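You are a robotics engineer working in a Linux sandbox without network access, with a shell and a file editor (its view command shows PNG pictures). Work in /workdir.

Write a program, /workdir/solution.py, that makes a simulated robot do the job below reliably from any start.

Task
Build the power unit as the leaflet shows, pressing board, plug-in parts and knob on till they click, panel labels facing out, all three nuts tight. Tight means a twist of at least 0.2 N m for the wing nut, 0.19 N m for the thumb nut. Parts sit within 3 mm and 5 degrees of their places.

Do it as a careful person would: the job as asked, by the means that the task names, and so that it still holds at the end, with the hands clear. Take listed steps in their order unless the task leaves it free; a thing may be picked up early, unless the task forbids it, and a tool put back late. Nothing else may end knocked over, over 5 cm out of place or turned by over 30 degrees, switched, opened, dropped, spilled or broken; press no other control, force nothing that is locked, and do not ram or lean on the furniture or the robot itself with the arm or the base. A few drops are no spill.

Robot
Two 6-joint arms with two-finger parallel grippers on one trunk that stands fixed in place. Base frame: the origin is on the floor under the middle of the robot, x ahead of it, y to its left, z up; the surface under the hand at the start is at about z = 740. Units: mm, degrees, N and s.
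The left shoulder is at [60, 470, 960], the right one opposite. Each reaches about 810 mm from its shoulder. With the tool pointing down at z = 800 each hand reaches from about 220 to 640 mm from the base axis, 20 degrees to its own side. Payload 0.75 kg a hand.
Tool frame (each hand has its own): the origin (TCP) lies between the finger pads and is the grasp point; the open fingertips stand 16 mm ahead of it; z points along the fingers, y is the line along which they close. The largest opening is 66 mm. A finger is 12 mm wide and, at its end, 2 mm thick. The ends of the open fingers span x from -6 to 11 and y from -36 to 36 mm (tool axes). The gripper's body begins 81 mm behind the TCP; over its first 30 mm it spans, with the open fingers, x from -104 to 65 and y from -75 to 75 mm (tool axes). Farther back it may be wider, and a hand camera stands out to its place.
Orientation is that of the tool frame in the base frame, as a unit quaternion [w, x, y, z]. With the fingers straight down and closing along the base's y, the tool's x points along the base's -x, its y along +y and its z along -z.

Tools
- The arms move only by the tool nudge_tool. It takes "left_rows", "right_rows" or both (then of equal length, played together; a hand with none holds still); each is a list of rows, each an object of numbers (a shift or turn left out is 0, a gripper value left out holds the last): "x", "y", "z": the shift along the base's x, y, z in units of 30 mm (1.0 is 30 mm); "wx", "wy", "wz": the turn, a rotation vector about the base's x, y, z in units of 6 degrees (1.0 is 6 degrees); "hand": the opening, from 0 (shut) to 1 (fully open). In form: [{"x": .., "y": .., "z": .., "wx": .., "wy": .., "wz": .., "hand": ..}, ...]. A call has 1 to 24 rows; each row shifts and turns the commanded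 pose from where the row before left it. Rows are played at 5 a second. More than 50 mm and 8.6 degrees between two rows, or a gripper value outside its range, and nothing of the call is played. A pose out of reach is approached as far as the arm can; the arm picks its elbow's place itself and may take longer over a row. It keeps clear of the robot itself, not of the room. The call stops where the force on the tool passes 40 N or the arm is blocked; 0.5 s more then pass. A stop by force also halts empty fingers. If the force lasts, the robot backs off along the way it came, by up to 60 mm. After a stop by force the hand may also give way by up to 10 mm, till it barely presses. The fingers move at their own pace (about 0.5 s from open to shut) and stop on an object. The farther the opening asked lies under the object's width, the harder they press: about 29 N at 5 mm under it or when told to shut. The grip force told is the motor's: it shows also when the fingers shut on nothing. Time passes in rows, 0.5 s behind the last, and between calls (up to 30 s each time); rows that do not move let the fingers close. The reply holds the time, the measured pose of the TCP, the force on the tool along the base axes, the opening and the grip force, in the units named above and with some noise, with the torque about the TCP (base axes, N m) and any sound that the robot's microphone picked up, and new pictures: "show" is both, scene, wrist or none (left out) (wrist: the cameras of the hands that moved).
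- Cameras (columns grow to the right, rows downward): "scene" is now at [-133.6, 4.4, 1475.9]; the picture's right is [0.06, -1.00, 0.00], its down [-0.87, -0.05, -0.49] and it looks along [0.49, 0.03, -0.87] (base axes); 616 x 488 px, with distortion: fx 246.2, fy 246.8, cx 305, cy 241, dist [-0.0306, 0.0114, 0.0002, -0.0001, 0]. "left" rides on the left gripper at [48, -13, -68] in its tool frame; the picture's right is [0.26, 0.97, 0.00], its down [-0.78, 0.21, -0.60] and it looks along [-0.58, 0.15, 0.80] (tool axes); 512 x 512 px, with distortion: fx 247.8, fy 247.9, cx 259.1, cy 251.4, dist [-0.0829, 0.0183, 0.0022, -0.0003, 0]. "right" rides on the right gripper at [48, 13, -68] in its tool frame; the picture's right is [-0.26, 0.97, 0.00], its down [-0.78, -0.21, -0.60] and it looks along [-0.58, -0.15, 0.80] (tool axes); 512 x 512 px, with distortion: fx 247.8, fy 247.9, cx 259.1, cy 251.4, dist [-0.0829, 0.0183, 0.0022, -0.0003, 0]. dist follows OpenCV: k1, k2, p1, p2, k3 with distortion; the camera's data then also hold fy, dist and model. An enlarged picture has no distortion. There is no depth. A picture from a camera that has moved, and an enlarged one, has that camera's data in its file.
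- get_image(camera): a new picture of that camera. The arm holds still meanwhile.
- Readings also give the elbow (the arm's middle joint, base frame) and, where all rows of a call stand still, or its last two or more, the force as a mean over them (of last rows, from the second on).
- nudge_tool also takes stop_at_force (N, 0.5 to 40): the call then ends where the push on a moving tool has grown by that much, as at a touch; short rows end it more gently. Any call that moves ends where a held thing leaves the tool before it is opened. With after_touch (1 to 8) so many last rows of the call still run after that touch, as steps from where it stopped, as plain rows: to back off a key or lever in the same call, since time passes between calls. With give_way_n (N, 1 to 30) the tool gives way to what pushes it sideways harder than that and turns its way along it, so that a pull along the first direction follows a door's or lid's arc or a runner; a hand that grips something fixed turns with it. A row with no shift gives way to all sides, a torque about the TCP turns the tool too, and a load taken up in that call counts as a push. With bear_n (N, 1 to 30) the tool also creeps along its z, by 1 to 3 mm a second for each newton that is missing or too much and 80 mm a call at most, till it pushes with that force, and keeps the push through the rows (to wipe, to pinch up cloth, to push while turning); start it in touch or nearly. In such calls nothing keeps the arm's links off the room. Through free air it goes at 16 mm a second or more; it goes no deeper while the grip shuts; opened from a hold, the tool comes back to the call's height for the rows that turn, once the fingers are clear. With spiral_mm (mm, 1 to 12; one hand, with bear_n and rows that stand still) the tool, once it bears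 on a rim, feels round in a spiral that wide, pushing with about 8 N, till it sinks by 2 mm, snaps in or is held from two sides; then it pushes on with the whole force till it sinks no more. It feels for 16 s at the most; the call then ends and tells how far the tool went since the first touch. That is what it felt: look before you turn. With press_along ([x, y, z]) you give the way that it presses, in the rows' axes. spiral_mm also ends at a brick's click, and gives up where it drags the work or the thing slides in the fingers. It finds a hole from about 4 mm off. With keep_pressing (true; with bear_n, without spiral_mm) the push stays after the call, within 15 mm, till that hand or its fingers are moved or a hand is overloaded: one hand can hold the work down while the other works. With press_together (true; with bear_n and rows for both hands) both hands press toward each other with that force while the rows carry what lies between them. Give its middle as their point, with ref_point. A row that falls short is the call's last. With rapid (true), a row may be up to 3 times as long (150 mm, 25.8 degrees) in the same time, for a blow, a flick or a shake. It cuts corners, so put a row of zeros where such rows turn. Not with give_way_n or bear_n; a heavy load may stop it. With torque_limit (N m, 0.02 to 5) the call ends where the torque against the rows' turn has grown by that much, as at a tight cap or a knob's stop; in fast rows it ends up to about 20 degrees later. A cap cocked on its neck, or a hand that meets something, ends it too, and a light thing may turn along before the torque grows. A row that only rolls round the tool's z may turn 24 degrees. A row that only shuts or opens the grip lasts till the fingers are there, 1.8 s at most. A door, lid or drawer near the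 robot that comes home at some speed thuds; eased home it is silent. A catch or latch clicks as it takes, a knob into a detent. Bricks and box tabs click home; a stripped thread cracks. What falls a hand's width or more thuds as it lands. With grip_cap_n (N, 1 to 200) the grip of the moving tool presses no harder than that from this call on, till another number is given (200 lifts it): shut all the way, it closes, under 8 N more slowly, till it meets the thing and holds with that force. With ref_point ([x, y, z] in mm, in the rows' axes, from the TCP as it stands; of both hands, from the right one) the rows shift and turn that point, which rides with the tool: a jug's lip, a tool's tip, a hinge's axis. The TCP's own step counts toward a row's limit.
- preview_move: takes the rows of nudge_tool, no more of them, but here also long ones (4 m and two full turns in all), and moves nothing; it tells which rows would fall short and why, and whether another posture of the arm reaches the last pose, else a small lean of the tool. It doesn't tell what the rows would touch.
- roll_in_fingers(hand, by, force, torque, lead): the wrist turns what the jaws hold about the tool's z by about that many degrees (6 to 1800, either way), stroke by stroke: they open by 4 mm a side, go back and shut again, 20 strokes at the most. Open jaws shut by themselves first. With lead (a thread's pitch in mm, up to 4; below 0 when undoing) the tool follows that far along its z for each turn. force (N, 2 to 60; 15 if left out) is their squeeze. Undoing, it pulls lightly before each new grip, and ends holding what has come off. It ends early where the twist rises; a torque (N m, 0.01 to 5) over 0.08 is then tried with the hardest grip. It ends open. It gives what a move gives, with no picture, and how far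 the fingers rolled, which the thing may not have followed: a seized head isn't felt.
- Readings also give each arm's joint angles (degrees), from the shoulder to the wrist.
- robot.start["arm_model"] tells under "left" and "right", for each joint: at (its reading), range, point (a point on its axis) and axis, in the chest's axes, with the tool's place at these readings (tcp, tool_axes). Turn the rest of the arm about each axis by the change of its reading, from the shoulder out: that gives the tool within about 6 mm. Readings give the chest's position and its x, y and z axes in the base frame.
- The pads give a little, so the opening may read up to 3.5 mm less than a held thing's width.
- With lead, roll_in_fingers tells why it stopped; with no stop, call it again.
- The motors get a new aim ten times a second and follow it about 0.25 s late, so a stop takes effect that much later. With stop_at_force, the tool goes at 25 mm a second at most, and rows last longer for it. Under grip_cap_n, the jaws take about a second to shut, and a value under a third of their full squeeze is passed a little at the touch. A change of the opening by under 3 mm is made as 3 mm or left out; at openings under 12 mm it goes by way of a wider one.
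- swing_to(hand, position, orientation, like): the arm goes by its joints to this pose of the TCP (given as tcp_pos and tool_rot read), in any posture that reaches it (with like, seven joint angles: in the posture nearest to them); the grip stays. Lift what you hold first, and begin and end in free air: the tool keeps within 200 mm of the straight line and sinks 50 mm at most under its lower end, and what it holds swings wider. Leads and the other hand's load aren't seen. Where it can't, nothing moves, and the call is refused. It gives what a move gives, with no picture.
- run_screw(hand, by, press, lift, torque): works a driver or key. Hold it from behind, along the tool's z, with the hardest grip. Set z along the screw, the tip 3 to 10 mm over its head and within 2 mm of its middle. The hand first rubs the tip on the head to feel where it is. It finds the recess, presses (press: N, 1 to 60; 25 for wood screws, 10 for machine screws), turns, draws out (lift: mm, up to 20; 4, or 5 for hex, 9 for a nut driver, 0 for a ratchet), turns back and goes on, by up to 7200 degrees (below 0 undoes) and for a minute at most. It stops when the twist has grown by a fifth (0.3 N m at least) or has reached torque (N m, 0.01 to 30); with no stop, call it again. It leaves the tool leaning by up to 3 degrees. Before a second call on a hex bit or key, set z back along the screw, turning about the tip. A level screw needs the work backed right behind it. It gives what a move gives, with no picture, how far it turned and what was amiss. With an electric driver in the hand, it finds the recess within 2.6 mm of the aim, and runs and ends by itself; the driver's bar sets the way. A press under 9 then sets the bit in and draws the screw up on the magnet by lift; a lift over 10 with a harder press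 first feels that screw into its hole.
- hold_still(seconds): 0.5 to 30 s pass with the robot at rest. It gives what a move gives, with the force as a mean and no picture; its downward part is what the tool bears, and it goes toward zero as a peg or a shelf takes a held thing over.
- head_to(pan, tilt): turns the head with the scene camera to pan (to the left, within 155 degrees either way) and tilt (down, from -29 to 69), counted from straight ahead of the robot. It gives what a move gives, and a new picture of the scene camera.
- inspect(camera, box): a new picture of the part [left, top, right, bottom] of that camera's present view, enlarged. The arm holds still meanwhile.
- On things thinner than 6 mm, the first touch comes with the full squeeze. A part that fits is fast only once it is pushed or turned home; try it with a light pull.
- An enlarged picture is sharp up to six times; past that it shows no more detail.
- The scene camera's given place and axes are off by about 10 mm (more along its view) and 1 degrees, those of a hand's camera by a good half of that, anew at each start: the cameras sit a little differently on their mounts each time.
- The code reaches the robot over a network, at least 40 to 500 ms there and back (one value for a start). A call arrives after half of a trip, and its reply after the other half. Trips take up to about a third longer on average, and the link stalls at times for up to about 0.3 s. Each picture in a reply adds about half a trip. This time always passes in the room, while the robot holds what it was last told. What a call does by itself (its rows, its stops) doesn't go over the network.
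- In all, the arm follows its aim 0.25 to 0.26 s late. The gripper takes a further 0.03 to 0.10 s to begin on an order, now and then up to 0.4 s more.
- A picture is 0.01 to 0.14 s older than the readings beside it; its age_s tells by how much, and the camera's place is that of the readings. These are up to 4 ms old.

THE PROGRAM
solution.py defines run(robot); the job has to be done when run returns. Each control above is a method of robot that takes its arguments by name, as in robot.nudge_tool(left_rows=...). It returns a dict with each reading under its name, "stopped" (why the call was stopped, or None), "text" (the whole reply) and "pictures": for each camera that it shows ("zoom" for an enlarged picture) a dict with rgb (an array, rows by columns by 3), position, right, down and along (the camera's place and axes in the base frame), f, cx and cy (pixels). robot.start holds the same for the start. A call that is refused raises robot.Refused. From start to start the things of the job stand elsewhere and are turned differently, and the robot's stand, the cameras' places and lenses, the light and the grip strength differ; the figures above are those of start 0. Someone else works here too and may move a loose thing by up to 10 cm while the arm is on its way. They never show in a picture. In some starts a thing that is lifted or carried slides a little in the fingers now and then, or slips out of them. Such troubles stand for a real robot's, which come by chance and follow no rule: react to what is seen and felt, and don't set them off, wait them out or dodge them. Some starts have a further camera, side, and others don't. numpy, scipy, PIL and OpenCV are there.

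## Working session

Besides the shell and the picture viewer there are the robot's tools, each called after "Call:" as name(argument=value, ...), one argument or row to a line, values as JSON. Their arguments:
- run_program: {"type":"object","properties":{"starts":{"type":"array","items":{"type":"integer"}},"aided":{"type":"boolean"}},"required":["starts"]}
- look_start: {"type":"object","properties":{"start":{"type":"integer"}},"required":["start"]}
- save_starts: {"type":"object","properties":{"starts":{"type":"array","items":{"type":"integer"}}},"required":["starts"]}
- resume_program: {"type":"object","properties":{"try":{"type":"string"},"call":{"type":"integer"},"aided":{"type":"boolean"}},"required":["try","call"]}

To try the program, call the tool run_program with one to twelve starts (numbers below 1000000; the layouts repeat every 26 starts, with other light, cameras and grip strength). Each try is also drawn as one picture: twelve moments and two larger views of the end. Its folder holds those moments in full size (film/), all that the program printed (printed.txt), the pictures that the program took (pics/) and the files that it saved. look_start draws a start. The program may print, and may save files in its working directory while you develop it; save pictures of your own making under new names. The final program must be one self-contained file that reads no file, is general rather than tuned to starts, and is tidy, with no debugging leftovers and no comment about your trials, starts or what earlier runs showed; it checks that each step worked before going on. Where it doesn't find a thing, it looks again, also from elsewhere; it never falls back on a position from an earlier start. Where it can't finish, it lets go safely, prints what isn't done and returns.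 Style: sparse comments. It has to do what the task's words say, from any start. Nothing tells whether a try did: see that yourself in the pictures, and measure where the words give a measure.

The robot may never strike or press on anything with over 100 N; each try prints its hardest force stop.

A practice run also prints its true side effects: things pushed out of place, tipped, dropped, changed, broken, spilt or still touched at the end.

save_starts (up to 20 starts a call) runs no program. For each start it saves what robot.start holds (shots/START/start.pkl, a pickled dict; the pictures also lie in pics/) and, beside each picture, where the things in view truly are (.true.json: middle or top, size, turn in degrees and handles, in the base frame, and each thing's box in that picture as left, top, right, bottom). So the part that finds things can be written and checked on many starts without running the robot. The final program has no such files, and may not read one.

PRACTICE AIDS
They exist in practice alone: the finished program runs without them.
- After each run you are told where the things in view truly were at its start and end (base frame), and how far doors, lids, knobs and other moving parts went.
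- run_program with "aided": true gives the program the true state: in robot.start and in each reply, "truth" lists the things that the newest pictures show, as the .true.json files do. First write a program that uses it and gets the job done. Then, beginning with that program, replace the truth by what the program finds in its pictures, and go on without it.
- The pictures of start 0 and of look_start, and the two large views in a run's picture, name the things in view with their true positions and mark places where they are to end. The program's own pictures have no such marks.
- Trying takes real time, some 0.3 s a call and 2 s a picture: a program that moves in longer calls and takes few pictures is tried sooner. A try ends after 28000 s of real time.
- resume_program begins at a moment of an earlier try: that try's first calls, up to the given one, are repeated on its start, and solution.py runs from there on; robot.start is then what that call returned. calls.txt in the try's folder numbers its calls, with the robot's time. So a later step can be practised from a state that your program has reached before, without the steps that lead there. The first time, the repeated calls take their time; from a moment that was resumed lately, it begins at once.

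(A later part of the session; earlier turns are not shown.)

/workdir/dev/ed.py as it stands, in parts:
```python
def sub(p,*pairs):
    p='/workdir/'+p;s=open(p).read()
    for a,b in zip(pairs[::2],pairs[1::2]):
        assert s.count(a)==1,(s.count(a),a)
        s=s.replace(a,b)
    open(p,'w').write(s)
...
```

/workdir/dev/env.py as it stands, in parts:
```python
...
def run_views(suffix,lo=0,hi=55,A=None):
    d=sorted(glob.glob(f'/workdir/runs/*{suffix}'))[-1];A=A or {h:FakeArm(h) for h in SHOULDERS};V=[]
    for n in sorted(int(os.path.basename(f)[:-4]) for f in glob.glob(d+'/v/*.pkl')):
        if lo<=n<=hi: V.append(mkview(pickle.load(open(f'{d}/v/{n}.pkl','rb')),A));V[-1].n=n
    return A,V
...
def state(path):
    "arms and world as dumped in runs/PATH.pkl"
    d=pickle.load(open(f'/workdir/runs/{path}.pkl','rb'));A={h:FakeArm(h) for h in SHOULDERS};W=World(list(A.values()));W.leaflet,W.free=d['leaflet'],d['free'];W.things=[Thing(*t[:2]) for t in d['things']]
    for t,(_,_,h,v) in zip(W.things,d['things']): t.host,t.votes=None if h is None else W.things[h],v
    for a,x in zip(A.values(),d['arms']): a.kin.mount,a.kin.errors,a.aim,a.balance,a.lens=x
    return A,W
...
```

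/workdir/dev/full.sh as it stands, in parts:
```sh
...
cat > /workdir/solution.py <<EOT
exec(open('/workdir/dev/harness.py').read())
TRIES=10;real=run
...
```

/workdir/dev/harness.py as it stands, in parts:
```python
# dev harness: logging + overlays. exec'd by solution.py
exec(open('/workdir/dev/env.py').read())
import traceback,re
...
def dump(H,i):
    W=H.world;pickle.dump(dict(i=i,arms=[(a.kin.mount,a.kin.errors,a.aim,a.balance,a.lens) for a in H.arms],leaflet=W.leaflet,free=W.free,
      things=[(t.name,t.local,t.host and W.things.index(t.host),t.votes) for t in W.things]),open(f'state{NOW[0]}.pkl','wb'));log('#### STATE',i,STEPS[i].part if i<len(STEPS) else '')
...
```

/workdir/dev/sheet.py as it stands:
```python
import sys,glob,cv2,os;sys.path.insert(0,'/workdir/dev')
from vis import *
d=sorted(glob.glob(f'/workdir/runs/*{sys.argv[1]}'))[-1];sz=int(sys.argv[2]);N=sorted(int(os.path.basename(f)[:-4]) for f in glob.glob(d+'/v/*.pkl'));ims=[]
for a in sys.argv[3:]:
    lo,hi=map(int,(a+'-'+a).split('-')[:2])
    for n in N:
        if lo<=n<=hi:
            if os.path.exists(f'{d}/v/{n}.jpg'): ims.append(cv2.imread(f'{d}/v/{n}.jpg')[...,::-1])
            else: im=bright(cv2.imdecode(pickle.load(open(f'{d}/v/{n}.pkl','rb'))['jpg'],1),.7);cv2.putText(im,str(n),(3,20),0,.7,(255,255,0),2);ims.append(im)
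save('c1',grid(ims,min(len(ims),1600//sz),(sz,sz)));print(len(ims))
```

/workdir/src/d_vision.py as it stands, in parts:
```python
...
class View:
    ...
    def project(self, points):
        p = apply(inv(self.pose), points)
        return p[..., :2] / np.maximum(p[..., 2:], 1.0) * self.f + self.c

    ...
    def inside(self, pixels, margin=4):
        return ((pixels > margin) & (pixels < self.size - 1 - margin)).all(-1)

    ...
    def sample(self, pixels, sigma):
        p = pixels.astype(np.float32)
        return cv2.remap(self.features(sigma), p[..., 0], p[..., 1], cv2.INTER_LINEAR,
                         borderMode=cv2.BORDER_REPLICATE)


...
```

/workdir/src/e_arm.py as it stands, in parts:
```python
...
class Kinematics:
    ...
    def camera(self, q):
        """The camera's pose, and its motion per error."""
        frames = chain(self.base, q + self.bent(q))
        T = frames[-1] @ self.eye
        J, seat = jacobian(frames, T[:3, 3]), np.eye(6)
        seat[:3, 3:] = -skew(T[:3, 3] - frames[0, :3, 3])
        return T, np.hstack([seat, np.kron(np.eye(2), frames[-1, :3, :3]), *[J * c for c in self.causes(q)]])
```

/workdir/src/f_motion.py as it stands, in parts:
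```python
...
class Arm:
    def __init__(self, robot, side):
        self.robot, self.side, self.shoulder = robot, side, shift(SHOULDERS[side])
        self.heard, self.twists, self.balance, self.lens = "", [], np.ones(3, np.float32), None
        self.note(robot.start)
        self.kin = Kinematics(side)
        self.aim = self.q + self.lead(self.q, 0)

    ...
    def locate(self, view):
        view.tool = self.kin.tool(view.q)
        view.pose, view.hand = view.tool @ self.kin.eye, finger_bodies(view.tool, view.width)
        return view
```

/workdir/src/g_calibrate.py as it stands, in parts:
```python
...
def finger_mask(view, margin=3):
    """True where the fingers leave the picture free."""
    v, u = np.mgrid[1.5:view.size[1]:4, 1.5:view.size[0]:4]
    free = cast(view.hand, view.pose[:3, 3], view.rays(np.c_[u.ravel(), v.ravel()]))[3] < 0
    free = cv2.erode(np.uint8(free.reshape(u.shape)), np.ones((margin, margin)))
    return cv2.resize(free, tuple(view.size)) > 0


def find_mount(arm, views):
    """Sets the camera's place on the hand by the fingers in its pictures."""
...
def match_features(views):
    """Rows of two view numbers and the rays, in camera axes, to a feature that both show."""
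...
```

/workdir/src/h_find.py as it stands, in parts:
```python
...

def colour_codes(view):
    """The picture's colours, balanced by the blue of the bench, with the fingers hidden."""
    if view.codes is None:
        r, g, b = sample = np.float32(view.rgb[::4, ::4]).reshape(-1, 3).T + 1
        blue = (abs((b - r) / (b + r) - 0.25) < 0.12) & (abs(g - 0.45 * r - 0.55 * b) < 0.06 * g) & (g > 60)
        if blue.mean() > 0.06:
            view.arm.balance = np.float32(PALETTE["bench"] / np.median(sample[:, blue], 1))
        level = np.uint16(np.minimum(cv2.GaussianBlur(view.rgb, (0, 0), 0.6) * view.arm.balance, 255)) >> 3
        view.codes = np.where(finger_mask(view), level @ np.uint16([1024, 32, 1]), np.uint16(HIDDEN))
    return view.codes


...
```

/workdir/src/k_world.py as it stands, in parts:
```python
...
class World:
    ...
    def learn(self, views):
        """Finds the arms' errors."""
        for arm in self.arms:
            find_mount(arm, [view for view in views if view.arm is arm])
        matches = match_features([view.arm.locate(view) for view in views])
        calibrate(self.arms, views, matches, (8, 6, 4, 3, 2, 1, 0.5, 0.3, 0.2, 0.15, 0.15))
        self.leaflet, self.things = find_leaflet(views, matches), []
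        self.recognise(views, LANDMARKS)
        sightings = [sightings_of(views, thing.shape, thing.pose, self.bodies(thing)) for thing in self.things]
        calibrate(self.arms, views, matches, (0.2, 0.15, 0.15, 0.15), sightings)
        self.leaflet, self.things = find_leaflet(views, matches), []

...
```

```bash
cd /workdir && python3 dev/sheet.py 043_start46 266 3-31; cp pics/c1.png pics/c2.png; python3 dev/sheet.py 043_start41 266 1270 1302; python3 -c "
import cv2,numpy as np
a,b=cv2.imread('pics/c2.png'),cv2.imread('pics/c1.png');a[-266:,-532:]=b;cv2.imwrite('pics/c1.png',a)"; cat src/g_calibrate.py
```

```text
14
2


# ---------------------------------------------------------------- learning the arms' errors from pictures

def finger_mask(view, margin=3):
    """True where the fingers leave the picture free."""
    v, u = np.mgrid[1.5:view.size[1]:4, 1.5:view.size[0]:4]
    free = cast(view.hand, view.pose[:3, 3], view.rays(np.c_[u.ravel(), v.ravel()]))[3] < 0
    free = cv2.erode(np.uint8(free.reshape(u.shape)), np.ones((margin, margin)))
    return cv2.resize(free, tuple(view.size)) > 0


def find_mount(arm, views):
    """Sets the camera's place on the hand by the fingers in its pictures."""
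    shapes, alone = {}, []
    for view in views:
        width = round(view.width)
        if width not in shapes:
            shapes[width] = Shape([s.at(T) for shape, T in finger_bodies(np.eye(4), view.width) for s in shape.solids])
        alone.append(view.copy(MOUNTS[arm.side]))
        alone[-1].shape = shapes[width]
    prior = spread(8, 8, 1, 1)
    lightest = sorted(alone, key=lambda view: -view.rgb[170:].mean())[:3]
    tries = [fit(lightest, lightest[0].shape, shift(depth * MOUNTS[arm.side][:3, 2]), prior, search=14, count=250)
             for depth in (-9, -4.5, 0, 4.5, 9)]
    found = max(tries, key=lambda f: f.score)
    for catch in (2.5, 1):
        found = fit(alone, alone[0].shape, np.eye(4), prior, catch=catch, count=400, start=found.pose)
    arm.kin.mount = inv(found.pose) @ MOUNTS[arm.side]
    return found.score


def match_features(views):
    """Rows of two view numbers and the rays, in camera axes, to a feature that both show."""
    sift, found, rows = cv2.SIFT_create(900, contrastThreshold=0.02), [], []
    for view in views:
        keys, d = sift.detectAndCompute(cv2.cvtColor(view.rgb, cv2.COLOR_RGB2GRAY), np.uint8(finger_mask(view, 7)))
        pixels = np.array([k.pt for k in keys]).reshape(-1, 2) - 0.25
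        d = np.sqrt(d / d.sum(1, keepdims=True)) if len(keys) > 2 else None
        found.append((unit(np.c_[(pixels - view.c) / view.f, np.ones(len(keys))]), d))
    for (i, (rays_i, d_i)), (j, (rays_j, d_j)) in combinations(enumerate(found), 2):
        if d_i is not None and d_j is not None:
            alike = d_i @ d_j.T
            best, (second, first) = alike.argmax(1), np.partition(alike, -2, axis=1)[:, -2:].T
            sure = (1 - first < 0.5 * (1 - second)) & (alike.argmax(0)[best] == np.arange(len(best)))
            rows += [(i, j, *a, *b) for a, b in zip(rays_i[sure], rays_j[best[sure]])]
    return np.array(rows)


def calibrate(arms, views, matches, scales, sightings=()):
    """Adjusts the arms' errors till matched rays meet and sighted things stand on the bench.
    A sighting is a list of (view number, pose from the camera, information) and the thing's pose."""
    size, arms = len(Kinematics.SPREAD), list(arms)
    unit_error, (i, j) = np.tile(Kinematics.SPREAD, 2), matches[:, :2].T.astype(int)
    crowd = np.bincount(i * len(views) + j)[i * len(views) + j]
    for scale in np.array(scales) * DEG:
        T, D = np.zeros((len(views), 4, 4)), np.zeros((len(views), 6, 2, size))
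        for k, view in enumerate(views):
            T[k], D[k, :, arms.index(view.arm)] = view.arm.kin.camera(view.q)
        D = D.reshape(len(views), 6, -1) * unit_error
        a = np.einsum("nij,nj->ni", T[i, :3, :3], matches[:, 2:5])
        b = np.einsum("nij,nj->ni", T[j, :3, :3], matches[:, 5:])
        base = T[j, :3, 3] - T[i, :3, 3]
        normal, ta, bt = np.cross(a, b), np.cross(base, a), np.cross(b, base)
        length = np.sqrt((ta ** 2 + bt ** 2).sum(1, keepdims=True) + 1)
        miss = (normal * base).sum(1, keepdims=True) / length
        slope = normal - miss * (np.cross(a, ta) + np.cross(bt, b)) / length
        A = (np.einsum("ni,nij->nj", np.c_[-slope, np.cross(a, bt)], D[i])
             + np.einsum("ni,nij->nj", np.c_[slope, np.cross(b, ta)], D[j])) / length
        weighted = A * 0.3 / (1 + crowd[:, None] / 40) / scale ** 2 / (1 + (miss / scale) ** 2) ** 2
        errors = np.concatenate([arm.kin.errors for arm in arms]) / unit_error
        H, g = weighted.T @ A + np.eye(2 * size), weighted.T @ miss[:, 0] + errors
        for seen, pose in sightings:
            h = np.zeros((2 * size + 4, 2 * size + 4))
            for k, relative, info in seen:
                X = T[k] @ relative
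                motion = np.vstack([D[k, :3] - skew(X[:3, 3] - T[k, :3, 3]) @ D[k, 3:], D[k, 3:]])
                B = np.c_[motion, offset(pose, X), np.eye(6)[:, (0, 1, 5)]]
                h += B.T @ info @ B
            h = h[:-3, :-3] - h[:-3, -3:] @ np.linalg.solve(h[-3:, -3:] + 1e-3 * np.eye(3), h[-3:, :-3])
            H, g = H + h[:-1, :-1], g + h[:-1, -1]
        for arm, e in zip(arms, np.split((errors - np.linalg.solve(H, g)) * unit_error, 2)):
            arm.kin.errors = e
    for view in views:
        view.arm.locate(view)
    return float(np.mean(abs(miss) < 0.3 * DEG))


def sightings_of(views, shape, T, others):
    seen = []
    for k, view in enumerate(views):
        if view.inside(view.project(apply(T, shape.middle)), -60) and view.scale(T[:3, 3]) > 0.55:
            f = fit(view, shape, T, spread(8, 8, 3, 3), others, catch=4, count=400)
            if f.score > 0.55 and f.count > 40:
                seen.append((k, inv(view.pose) @ f.pose, blunt(f.info, spread(0.3, 0.5, 0.25, 0.15))))
            view.blurred = {}
    return seen, shift(*T[:2, 3], BENCH) @ rz(heading(T[:, 0]))
```

View /workdir/pics/c1.png

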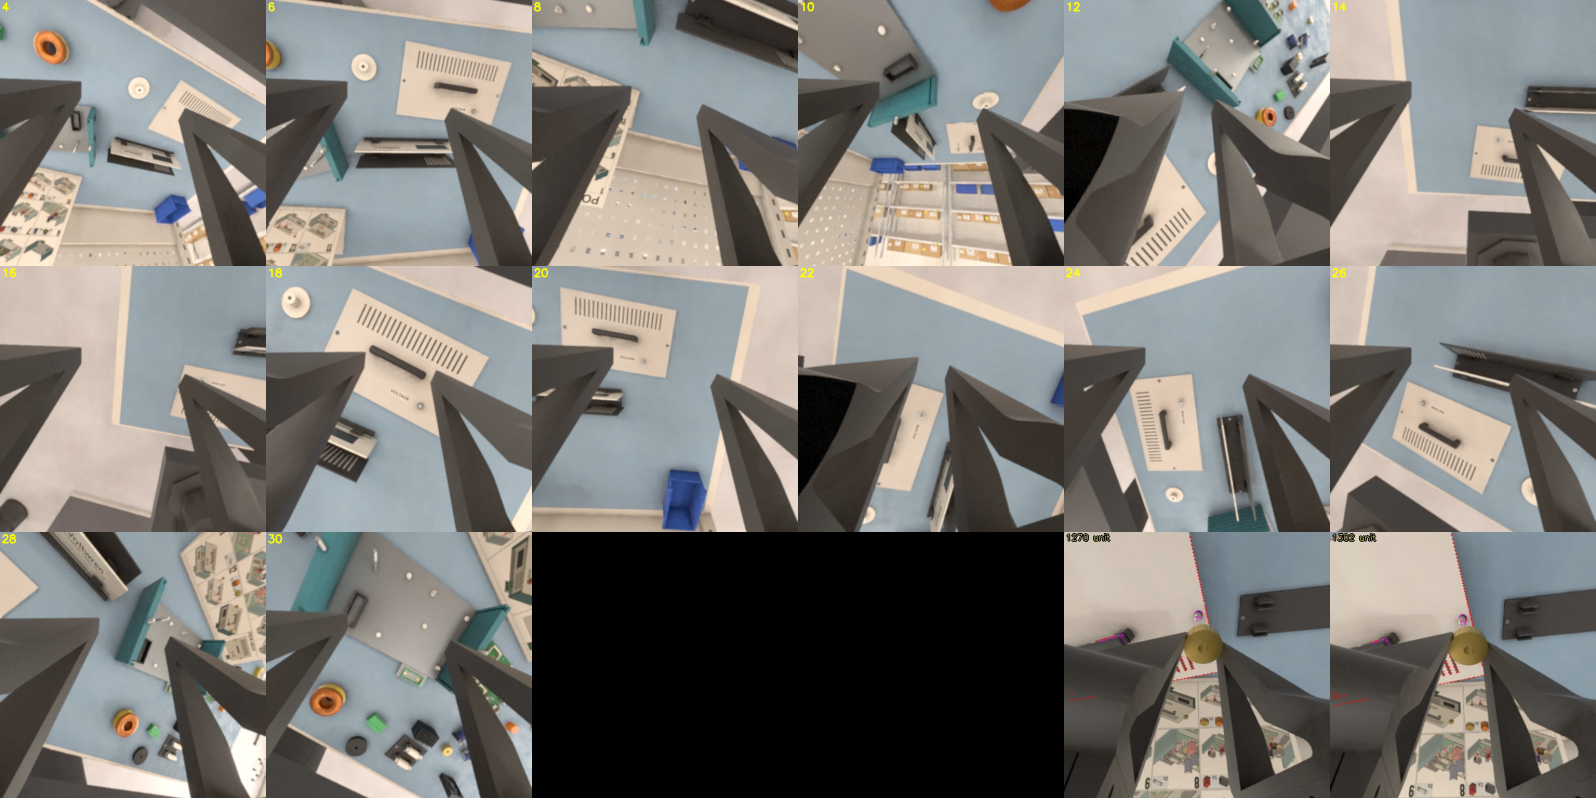

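```bash
cd /workdir && sed -n '/^class View/,/^class Fit/p' src/d_vision.py; python3 - <<'E'
exec(open('dev/ed.py').read())
sub('src/h_find.py','''        r, g, b = sample = np.float32(view.rgb[::4, ::4]).reshape(-1, 3).T + 1
        blue = (abs((b - r) / (b + r) - 0.25) < 0.12) & (abs(g - 0.45 * r - 0.55 * b) < 0.06 * g) & (g > 60)
        if blue.mean() > 0.06:
            view.arm.balance = np.float32(PALETTE["bench"] / np.median(sample[:, blue], 1))
''','''        sample = np.float32(view.rgb[::4, ::4]).reshape(-1, 3) + 1
        blue = (abs(tint_of(sample) - view.arm.bench_tint) < (0.09, 0.05)).all(1) & (sample[:, 1] > 60)
        if blue.mean() > 0.06:
            view.arm.balance = np.float32(PALETTE["bench"] / np.median(sample[blue], 0))
''','''def colour_codes(view):''','''def tint_of(colours):
    """How blue and how green colours are, whatever their brightness."""
    r, g, b = colours.T
    return np.c_[(b - r) / (b + r), 1 - (0.45 * r + 0.55 * b) / g]


def find_bench_tint(views):
    """The tint of the bench in the pictures of one camera."""
    points, tints = np.mgrid[240:600:10, -300:700:10, BENCH:BENCH + 1].reshape(3, -1).T, []
    for view in views:
        pixels = view.project(points)
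        u, v = np.int32(pixels[view.inside(pixels, 1)]).T
        tints.append(tint_of(view.rgb[v, u][finger_mask(view)[v, u]] + 1.0))
    tints = np.vstack(tints)
    return np.median(tints[tints[:, 0] > np.percentile(tints[:, 0], 35)], 0)


def colour_codes(view):''')
sub('src/k_world.py','''            find_mount(arm, [view for view in views if view.arm is arm])
        matches = match_features([view.arm.locate(view) for view in views])
''','''            own = [view for view in views if view.arm is arm]
            find_mount(arm, own)
            arm.bench_tint = find_bench_tint([arm.locate(view) for view in own])
        matches = match_features(views)
''')
sub('src/f_motion.py','''        self.heard, self.twists, self.balance, self.lens = "", [], np.ones(3, np.float32), None
''','''        self.heard, self.twists = "", []
        self.lens, self.bench_tint, self.balance = None, None, np.ones(3, np.float32)
''')
sub('dev/harness.py','a.aim,a.balance,a.lens) for a','a.aim,a.balance,a.lens,a.bench_tint) for a','a.aim,a.balance,a.lens=x','a.aim,a.balance,a.lens,a.bench_tint=(*x,np.array([.23,0]))[:6]')
sub('dev/env.py','a.aim,a.balance,a.lens=x','a.aim,a.balance,a.lens,a.bench_tint=(*x,np.array([.23,0]))[:6]')
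E
grep -n -A3 'class FakeArm' dev/env.py; cat > dev/t3.py <<'E'
exec(open('/workdir/dev/env.py').read())
for d in sorted(glob.glob('/workdir/runs/04[23]*')):
    A,V=run_views(d.split('/')[-1]);o=d.split('start')[-1]
    for a in A.values():
        own=[v for v in V if v.arm is a];a.bench_tint=find_bench_tint(own);B=[]
        for v in own: colour_codes(v);B.append(a.balance)
        B=np.array(B);o+=' | %.2f %.2f gain %.2f-%.2f r/b %.2f+-%.2f'%(*a.bench_tint,B[:,1].min(),B[:,1].max(),np.median(B[:,0]/B[:,2]),np.std(B[:,0]/B[:,2]))
    print(o)
E
python3 dev/t3.py
```

```text
class View:
    """An undistorted picture with the pose of its camera."""

    def __init__(self, picture):
        K, dist = lens_of(picture)
        self.rgb, self.f, self.c = np.ascontiguousarray(picture["rgb"], np.uint8), K[0, 0], K[:2, 2]
        if dist.any():
            self.rgb = cv2.undistort(self.rgb, K, dist)
        self.read = shift(picture["position"])
        axes = np.array([picture["right"], picture["down"], picture["along"]]).T
        self.read[:3, :3] = Rotation.from_matrix(axes).as_matrix()
        self.pose, self.hand, self.shape, self.codes = self.read, [], None, None
        self.size = np.array(self.rgb.shape[1::-1])
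        self.blurred = {}

    def copy(self, pose):
        view = copy.copy(self)
        view.pose, view.hand, view.blurred = pose, [], {}
        return view

    def features(self, sigma):
        if sigma not in self.blurred:
            self.blurred[sigma] = cv2.GaussianBlur(cv2.transform(np.float32(self.rgb), OPPONENT), (0, 0), sigma)
        return self.blurred[sigma]

    def project(self, points):
        p = apply(inv(self.pose), points)
        return p[..., :2] / np.maximum(p[..., 2:], 1.0) * self.f + self.c

    def rays(self, pixels):
        xy = (np.asarray(pixels, float) - self.c) / self.f
        return unit(np.concatenate([xy, np.ones_like(xy[..., :1])], -1)) @ self.pose[:3, :3].T

    def inside(self, pixels, margin=4):
        return ((pixels > margin) & (pixels < self.size - 1 - margin)).all(-1)

    def scale(self, point):
        """Pixels per mm at that point."""
        return self.f / max(apply(inv(self.pose), point)[2], 20.0)

    def sample(self, pixels, sigma):
        p = pixels.astype(np.float32)
        return cv2.remap(self.features(sigma), p[..., 0], p[..., 1], cv2.INTER_LINEAR,
                         borderMode=cv2.BORDER_REPLICATE)


class Outline:
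    """Points on the edges of a posed shape that a view should show, with the step in colour at each."""

    def __init__(self, view, shape, T, others=(), count=900):
        self.view, self.points = view, np.zeros((0, 3))
        eye = view.pose[:3, 3]
        front = (shape.planes[:, :3] @ apply(inv(T), eye) + shape.planes[:, 3] > 0)[shape.faces].sum(1)
        edge = np.flatnonzero((front == 1) | (front == 2) & ~shape.smooth)
        a, b = shape.a[edge], shape.b[edge]
        ends = np.r_[0, np.cumsum(norm(b - a, axis=1))]
        along = np.interp((np.arange(6000) + 0.5) * ends[-1] / 6000, ends, np.arange(len(ends)))
        e = along.astype(int)
        points, tangents = a[e] + (b - a)[e] * (along - e)[:, None], unit(b - a)[e]
        pixels = view.project(apply(T, points))
        run = view.project(apply(T, points + 0.1 * tangents)) - pixels
        length = np.cumsum(norm(run, axis=1) * ends[-1] / 600 * view.inside(pixels))
        i = np.flatnonzero(np.diff(length // max(length[-1] / count, 2.5), prepend=0) > 0)
        n, pixels, run = len(i), pixels[i], unit(run[i])
        across = np.c_[-run[:, 1], run[:, 0]]
        rays = view.rays(np.vstack([pixels - 1.2 * across, pixels + 1.2 * across, pixels]))
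        depth, colour, normal, who = cast([(shape, T), *others], eye, rays)
        reach = norm(apply(T, points[i]) - eye, axis=1)
        depth, colour, who = depth.reshape(3, n), colour.reshape(3, n), who.reshape(3, n)
        covered = (depth[2] < reach - 0.7) | ((who[:2] > 0) & (depth[:2] < reach - 3)).any(0)
        crease = ((normal[:n] * normal[n:2 * n]).sum(1) < 0.8) | (who[0] != who[1])
        rise = np.where(colour[:2] == COLOUR["finger"], 1, normal[:2 * n, 2].reshape(2, n))
        look = LOOKS[colour[:2]] * np.interp(rise, (-1, 0, 0.7, 1), (0.4, 0.55, 0.9, 1))[..., None]
        step = (look[1] - look[0]) * contrast(look[..., :1].mean(0))
        keep = ~covered & (crease | (colour[0] != colour[1]))
        signed = (norm(step, axis=1) > 0.13) & ((colour[:2] != COLOUR["metal"]).all(0) | (norm(step, axis=1) > 0.3))
        self.points, self.tangents = points[i][keep], tangents[i][keep]
        self.step, self.signed = unit(step[keep]).astype(np.float32), signed[keep]
        self.weight = np.where(self.signed, 1.0, np.where(colour[0] != colour[1], 0.6, 0.2)[keep])
        self.edge, self.along = edge[e[i]][keep], (along - e)[i][keep]

    def __len__(self):
        return len(self.points)

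    def place(self, T):
        """Pixels, normals in the picture and the pixels' motion along them per motion of the pose."""
        view, world = self.view, apply(T, self.points)
        pixels = view.project(world)
        run = unit(view.project(world + 0.1 * self.tangents @ T[:3, :3].T) - pixels)
        across = np.c_[-run[:, 1], run[:, 0]]
        z = np.maximum((world - view.pose[:3, 3]) @ view.pose[:3, 2], 1.0)[:, None]
        pull = np.c_[across * view.f, -(across * (pixels - view.c)).sum(1)] / z @ view.pose[:3, :3].T
        return pixels, across, np.c_[pull, np.cross(world - T[:3, 3], pull)]

    def response(self, pixels, across, reach, pitch):
        """How much like the expected edge the picture is, 0 to 1, at steps along each normal."""
        steps = np.arange(-reach - 1, reach + 2) * pitch
        line = self.view.sample(pixels[:, None] + steps[None, :, None] * across[:, None], max(0.9, 0.6 * pitch))
        change = (line[:, 2:] - line[:, :-2]) * contrast(line[..., :1].mean(1, keepdims=True))
        size = np.sqrt(np.einsum("ijk,ijk->ij", change, change))
        toward = np.maximum(np.einsum("ijk,ik->ij", change, self.step), 0)
        size = np.where(self.signed[:, None], toward * toward / (size + 1e-6), size)
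        return size / (size + np.where(self.signed, 0.06, 0.04)[:, None].astype(np.float32))

    def match(self, T, reach, pitch, spread):
        """Offset of the likeliest edge at each point, its strength, and the motion matrix."""
        pixels, across, J = self.place(T)
        r = self.response(pixels, across, reach + 1, pitch)
        left, mid, right = r[:, :-2], r[:, 1:-1], r[:, 2:]
        steps = np.arange(-reach, reach + 1) * pitch
        rank = np.where((mid >= left) & (mid > right), mid ** 2 * np.exp(-0.5 * (steps / spread) ** 2), 0)
        i, k = np.arange(len(r)), rank.argmax(1)
        left, mid, right = left[i, k], mid[i, k], right[i, k]
        fine = np.clip(0.5 * (left - right) / (left - 2 * mid + right - 1e-9), -0.5, 0.5)
        strength = np.clip((mid - 0.15) / 0.35, 0, 1) * (rank[i, k] > 0) * self.view.inside(pixels, 2)
        return steps[k] + fine * pitch, strength, J

    def slide(self, T, reach):
        """The shift in the picture, within reach pixels, at which the outline matches best."""
        pitch = 1 if reach < 10 else 2 if reach < 36 else 3 if reach < 66 else 5
        n = int(reach / pitch) + 1
        f = self.view.features(max(0.9, 0.6 * pitch))[::pitch, ::pitch]
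        g = np.concatenate([cv2.Sobel(f, -1, 1, 0), cv2.Sobel(f, -1, 0, 1)], 2) / 4 * contrast(f[..., :1])
        g /= np.sqrt(np.einsum("ijk,ijk->ij", g, g))[..., None] + 0.08
        g = np.pad(g, ((n, n + 1), (n, n + 1), (0, 0)))
        pixels, across, _ = self.place(T)
        across, total = across.astype(np.float32), np.zeros((2 * n + 1, 2 * n + 1), np.float32)
        chosen = np.flatnonzero(self.view.inside(pixels, 0))
        chosen = chosen[::len(chosen) // 250 + 1]
        for i, (u, v) in zip(chosen, np.rint(pixels[chosen] / pitch).astype(int)):
            patch = g[v:v + 2 * n + 1, u:u + 2 * n + 1]
            if self.signed[i]:
                total += np.maximum(patch @ np.outer(across[i], self.step[i]).ravel(), 0) ** 2
            else:
                total += self.weight[i] * (patch[..., 0] * across[i, 0] + patch[..., 3] * across[i, 1]) ** 2
        far = (np.arange(-n, n + 1) / n) ** 2
        total *= 1 - 0.08 * (far[:, None] + far[None])
        v, u = np.unravel_index(total.argmax(), total.shape)
        return (np.array([u, v]) - n) * pitch, total[v, u] / (self.weight[chosen].sum() + 1e-6)


class Fit:
58:class FakeArm:
59-    def __init__(s,side): s.balance=np.ones(3);s.side=side;s.kin=Kinematics(side);s.shoulder=shift(SHOULDERS[side])
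60-    locate=Arm.locate
61-def mkview(l,A):
1 | 0.20 0.00 gain 0.83-0.98 r/b 0.96+-0.01 | 0.19 0.01 gain 0.77-0.97 r/b 0.95+-0.01
11 | 0.20 0.01 gain 1.02-1.16 r/b 0.97+-0.01 | 0.14 0.01 gain 0.92-1.15 r/b 0.87+-0.00
119 | 0.16 -0.01 gain 0.91-1.09 r/b 0.90+-0.01 | 0.16 -0.00 gain 0.71-1.12 r/b 0.89+-0.01
121 | 0.19 -0.00 gain 1.16-1.36 r/b 0.95+-0.00 | 0.18 -0.01 gain 0.97-1.23 r/b 0.93+-0.00
122 | 0.20 -0.00 gain 0.89-1.07 r/b 0.98+-0.01 | 0.18 -0.00 gain 0.84-1.01 r/b 0.93+-0.01
123 | 0.20 -0.01 gain 0.82-1.01 r/b 0.97+-0.00 | 0.22 0.00 gain 0.90-1.28 r/b 1.00+-0.02
13 | 0.18 -0.02 gain 1.04-1.22 r/b 0.95+-0.01 | 0.21 -0.02 gain 0.93-1.30 r/b 0.99+-0.01
14 | 0.22 -0.00 gain 0.87-0.98 r/b 1.00+-0.01 | 0.17 0.01 gain 0.74-1.16 r/b 0.92+-0.01
20 | 0.14 0.01 gain 0.82-0.95 r/b 0.86+-0.00 | 0.22 0.01 gain 0.81-0.99 r/b 1.00+-0.01
3 | 0.24 -0.01 gain 0.80-0.93 r/b 1.06+-0.01 | 0.24 -0.00 gain 0.85-1.06 r/b 1.04+-0.01
5 | 0.20 -0.02 gain 1.10-1.31 r/b 0.98+-0.01 | 0.20 -0.02 gain 1.07-1.31 r/b 0.97+-0.00
9 | 0.22 -0.03 gain 0.91-1.09 r/b 1.01+-0.01 | 0.18 -0.04 gain 0.89-1.11 r/b 0.93+-0.01
35 | 0.18 0.01 gain 0.89-1.01 r/b 0.93+-0.00 | 0.17 0.01 gain 0.80-1.05 r/b 0.91+-0.01
38 | 0.16 0.02 gain 0.73-0.88 r/b 0.90+-0.00 | 0.11 0.02 gain 0.89-1.15 r/b 0.81+-0.01
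39 | 0.16 0.02 gain 0.92-1.04 r/b 0.90+-0.00 | 0.16 -0.01 gain 0.97-1.27 r/b 0.89+-0.00
40 | 0.18 0.01 gain 0.84-0.95 r/b 0.93+-0.01 | 0.22 -0.00 gain 0.79-1.06 r/b 1.00+-0.01
41 | 0.12 0.01 gain 1.02-1.19 r/b 0.83+-0.01 | 0.17 0.01 gain 0.88-1.20 r/b 0.91+-0.01
43 | 0.16 0.02 gain 0.99-1.16 r/b 0.90+-0.00 | 0.19 0.01 gain 1.07-1.49 r/b 0.96+-0.01
44 | 0.17 0.01 gain 0.99-1.15 r/b 0.91+-0.00 | 0.17 -0.00 gain 1.04-1.31 r/b 0.92+-0.01
45 | 0.15 0.01 gain 0.68-0.83 r/b 0.89+-0.01 | 0.16 0.01 gain 1.06-1.49 r/b 0.89+-0.00
46 | 0.08 0.02 gain 0.91-1.05 r/b 0.76+-0.01 | 0.12 0.02 gain 0.99-1.25 r/b 0.82+-0.01
47 | 0.16 0.01 gain 1.05-1.25 r/b 0.91+-0.01 | 0.20 0.01 gain 0.96-1.43 r/b 0.97+-0.01
48 | 0.17 0.00 gain 0.83-1.00 r/b 0.91+-0.00 | 0.14 0.00 gain 0.66-0.94 r/b 0.85+-0.01
49 | 0.19 -0.01 gain 0.93-1.09 r/b 0.96+-0.00 | 0.18 -0.01 gain 0.81-1.19 r/b 0.93+-0.01
```

```bash
cd /workdir && ls && wc -l src/*.py && ls runs | tail -20
```

```text
bak
dev
pics
runs
shots
solution.py
src
start0
   101 src/a_geom.py
   127 src/b_shape.py
   164 src/c_parts.py
   218 src/d_vision.py
   110 src/e_arm.py
   284 src/f_motion.py
    97 src/g_calibrate.py
   264 src/h_find.py
   199 src/i_things.py
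   158 src/j_plan.py
   444 src/k_world.py
   254 src/m_build.py
   171 src/n_job.py
  2591 total
042_start122
042_start123
042_start13
042_start14
042_start20
042_start3
042_start5
042_start9
043_start35
043_start38
043_start39
043_start40
043_start41
043_start43
043_start44
043_start45
043_start46
043_start47
043_start48
043_start49
```

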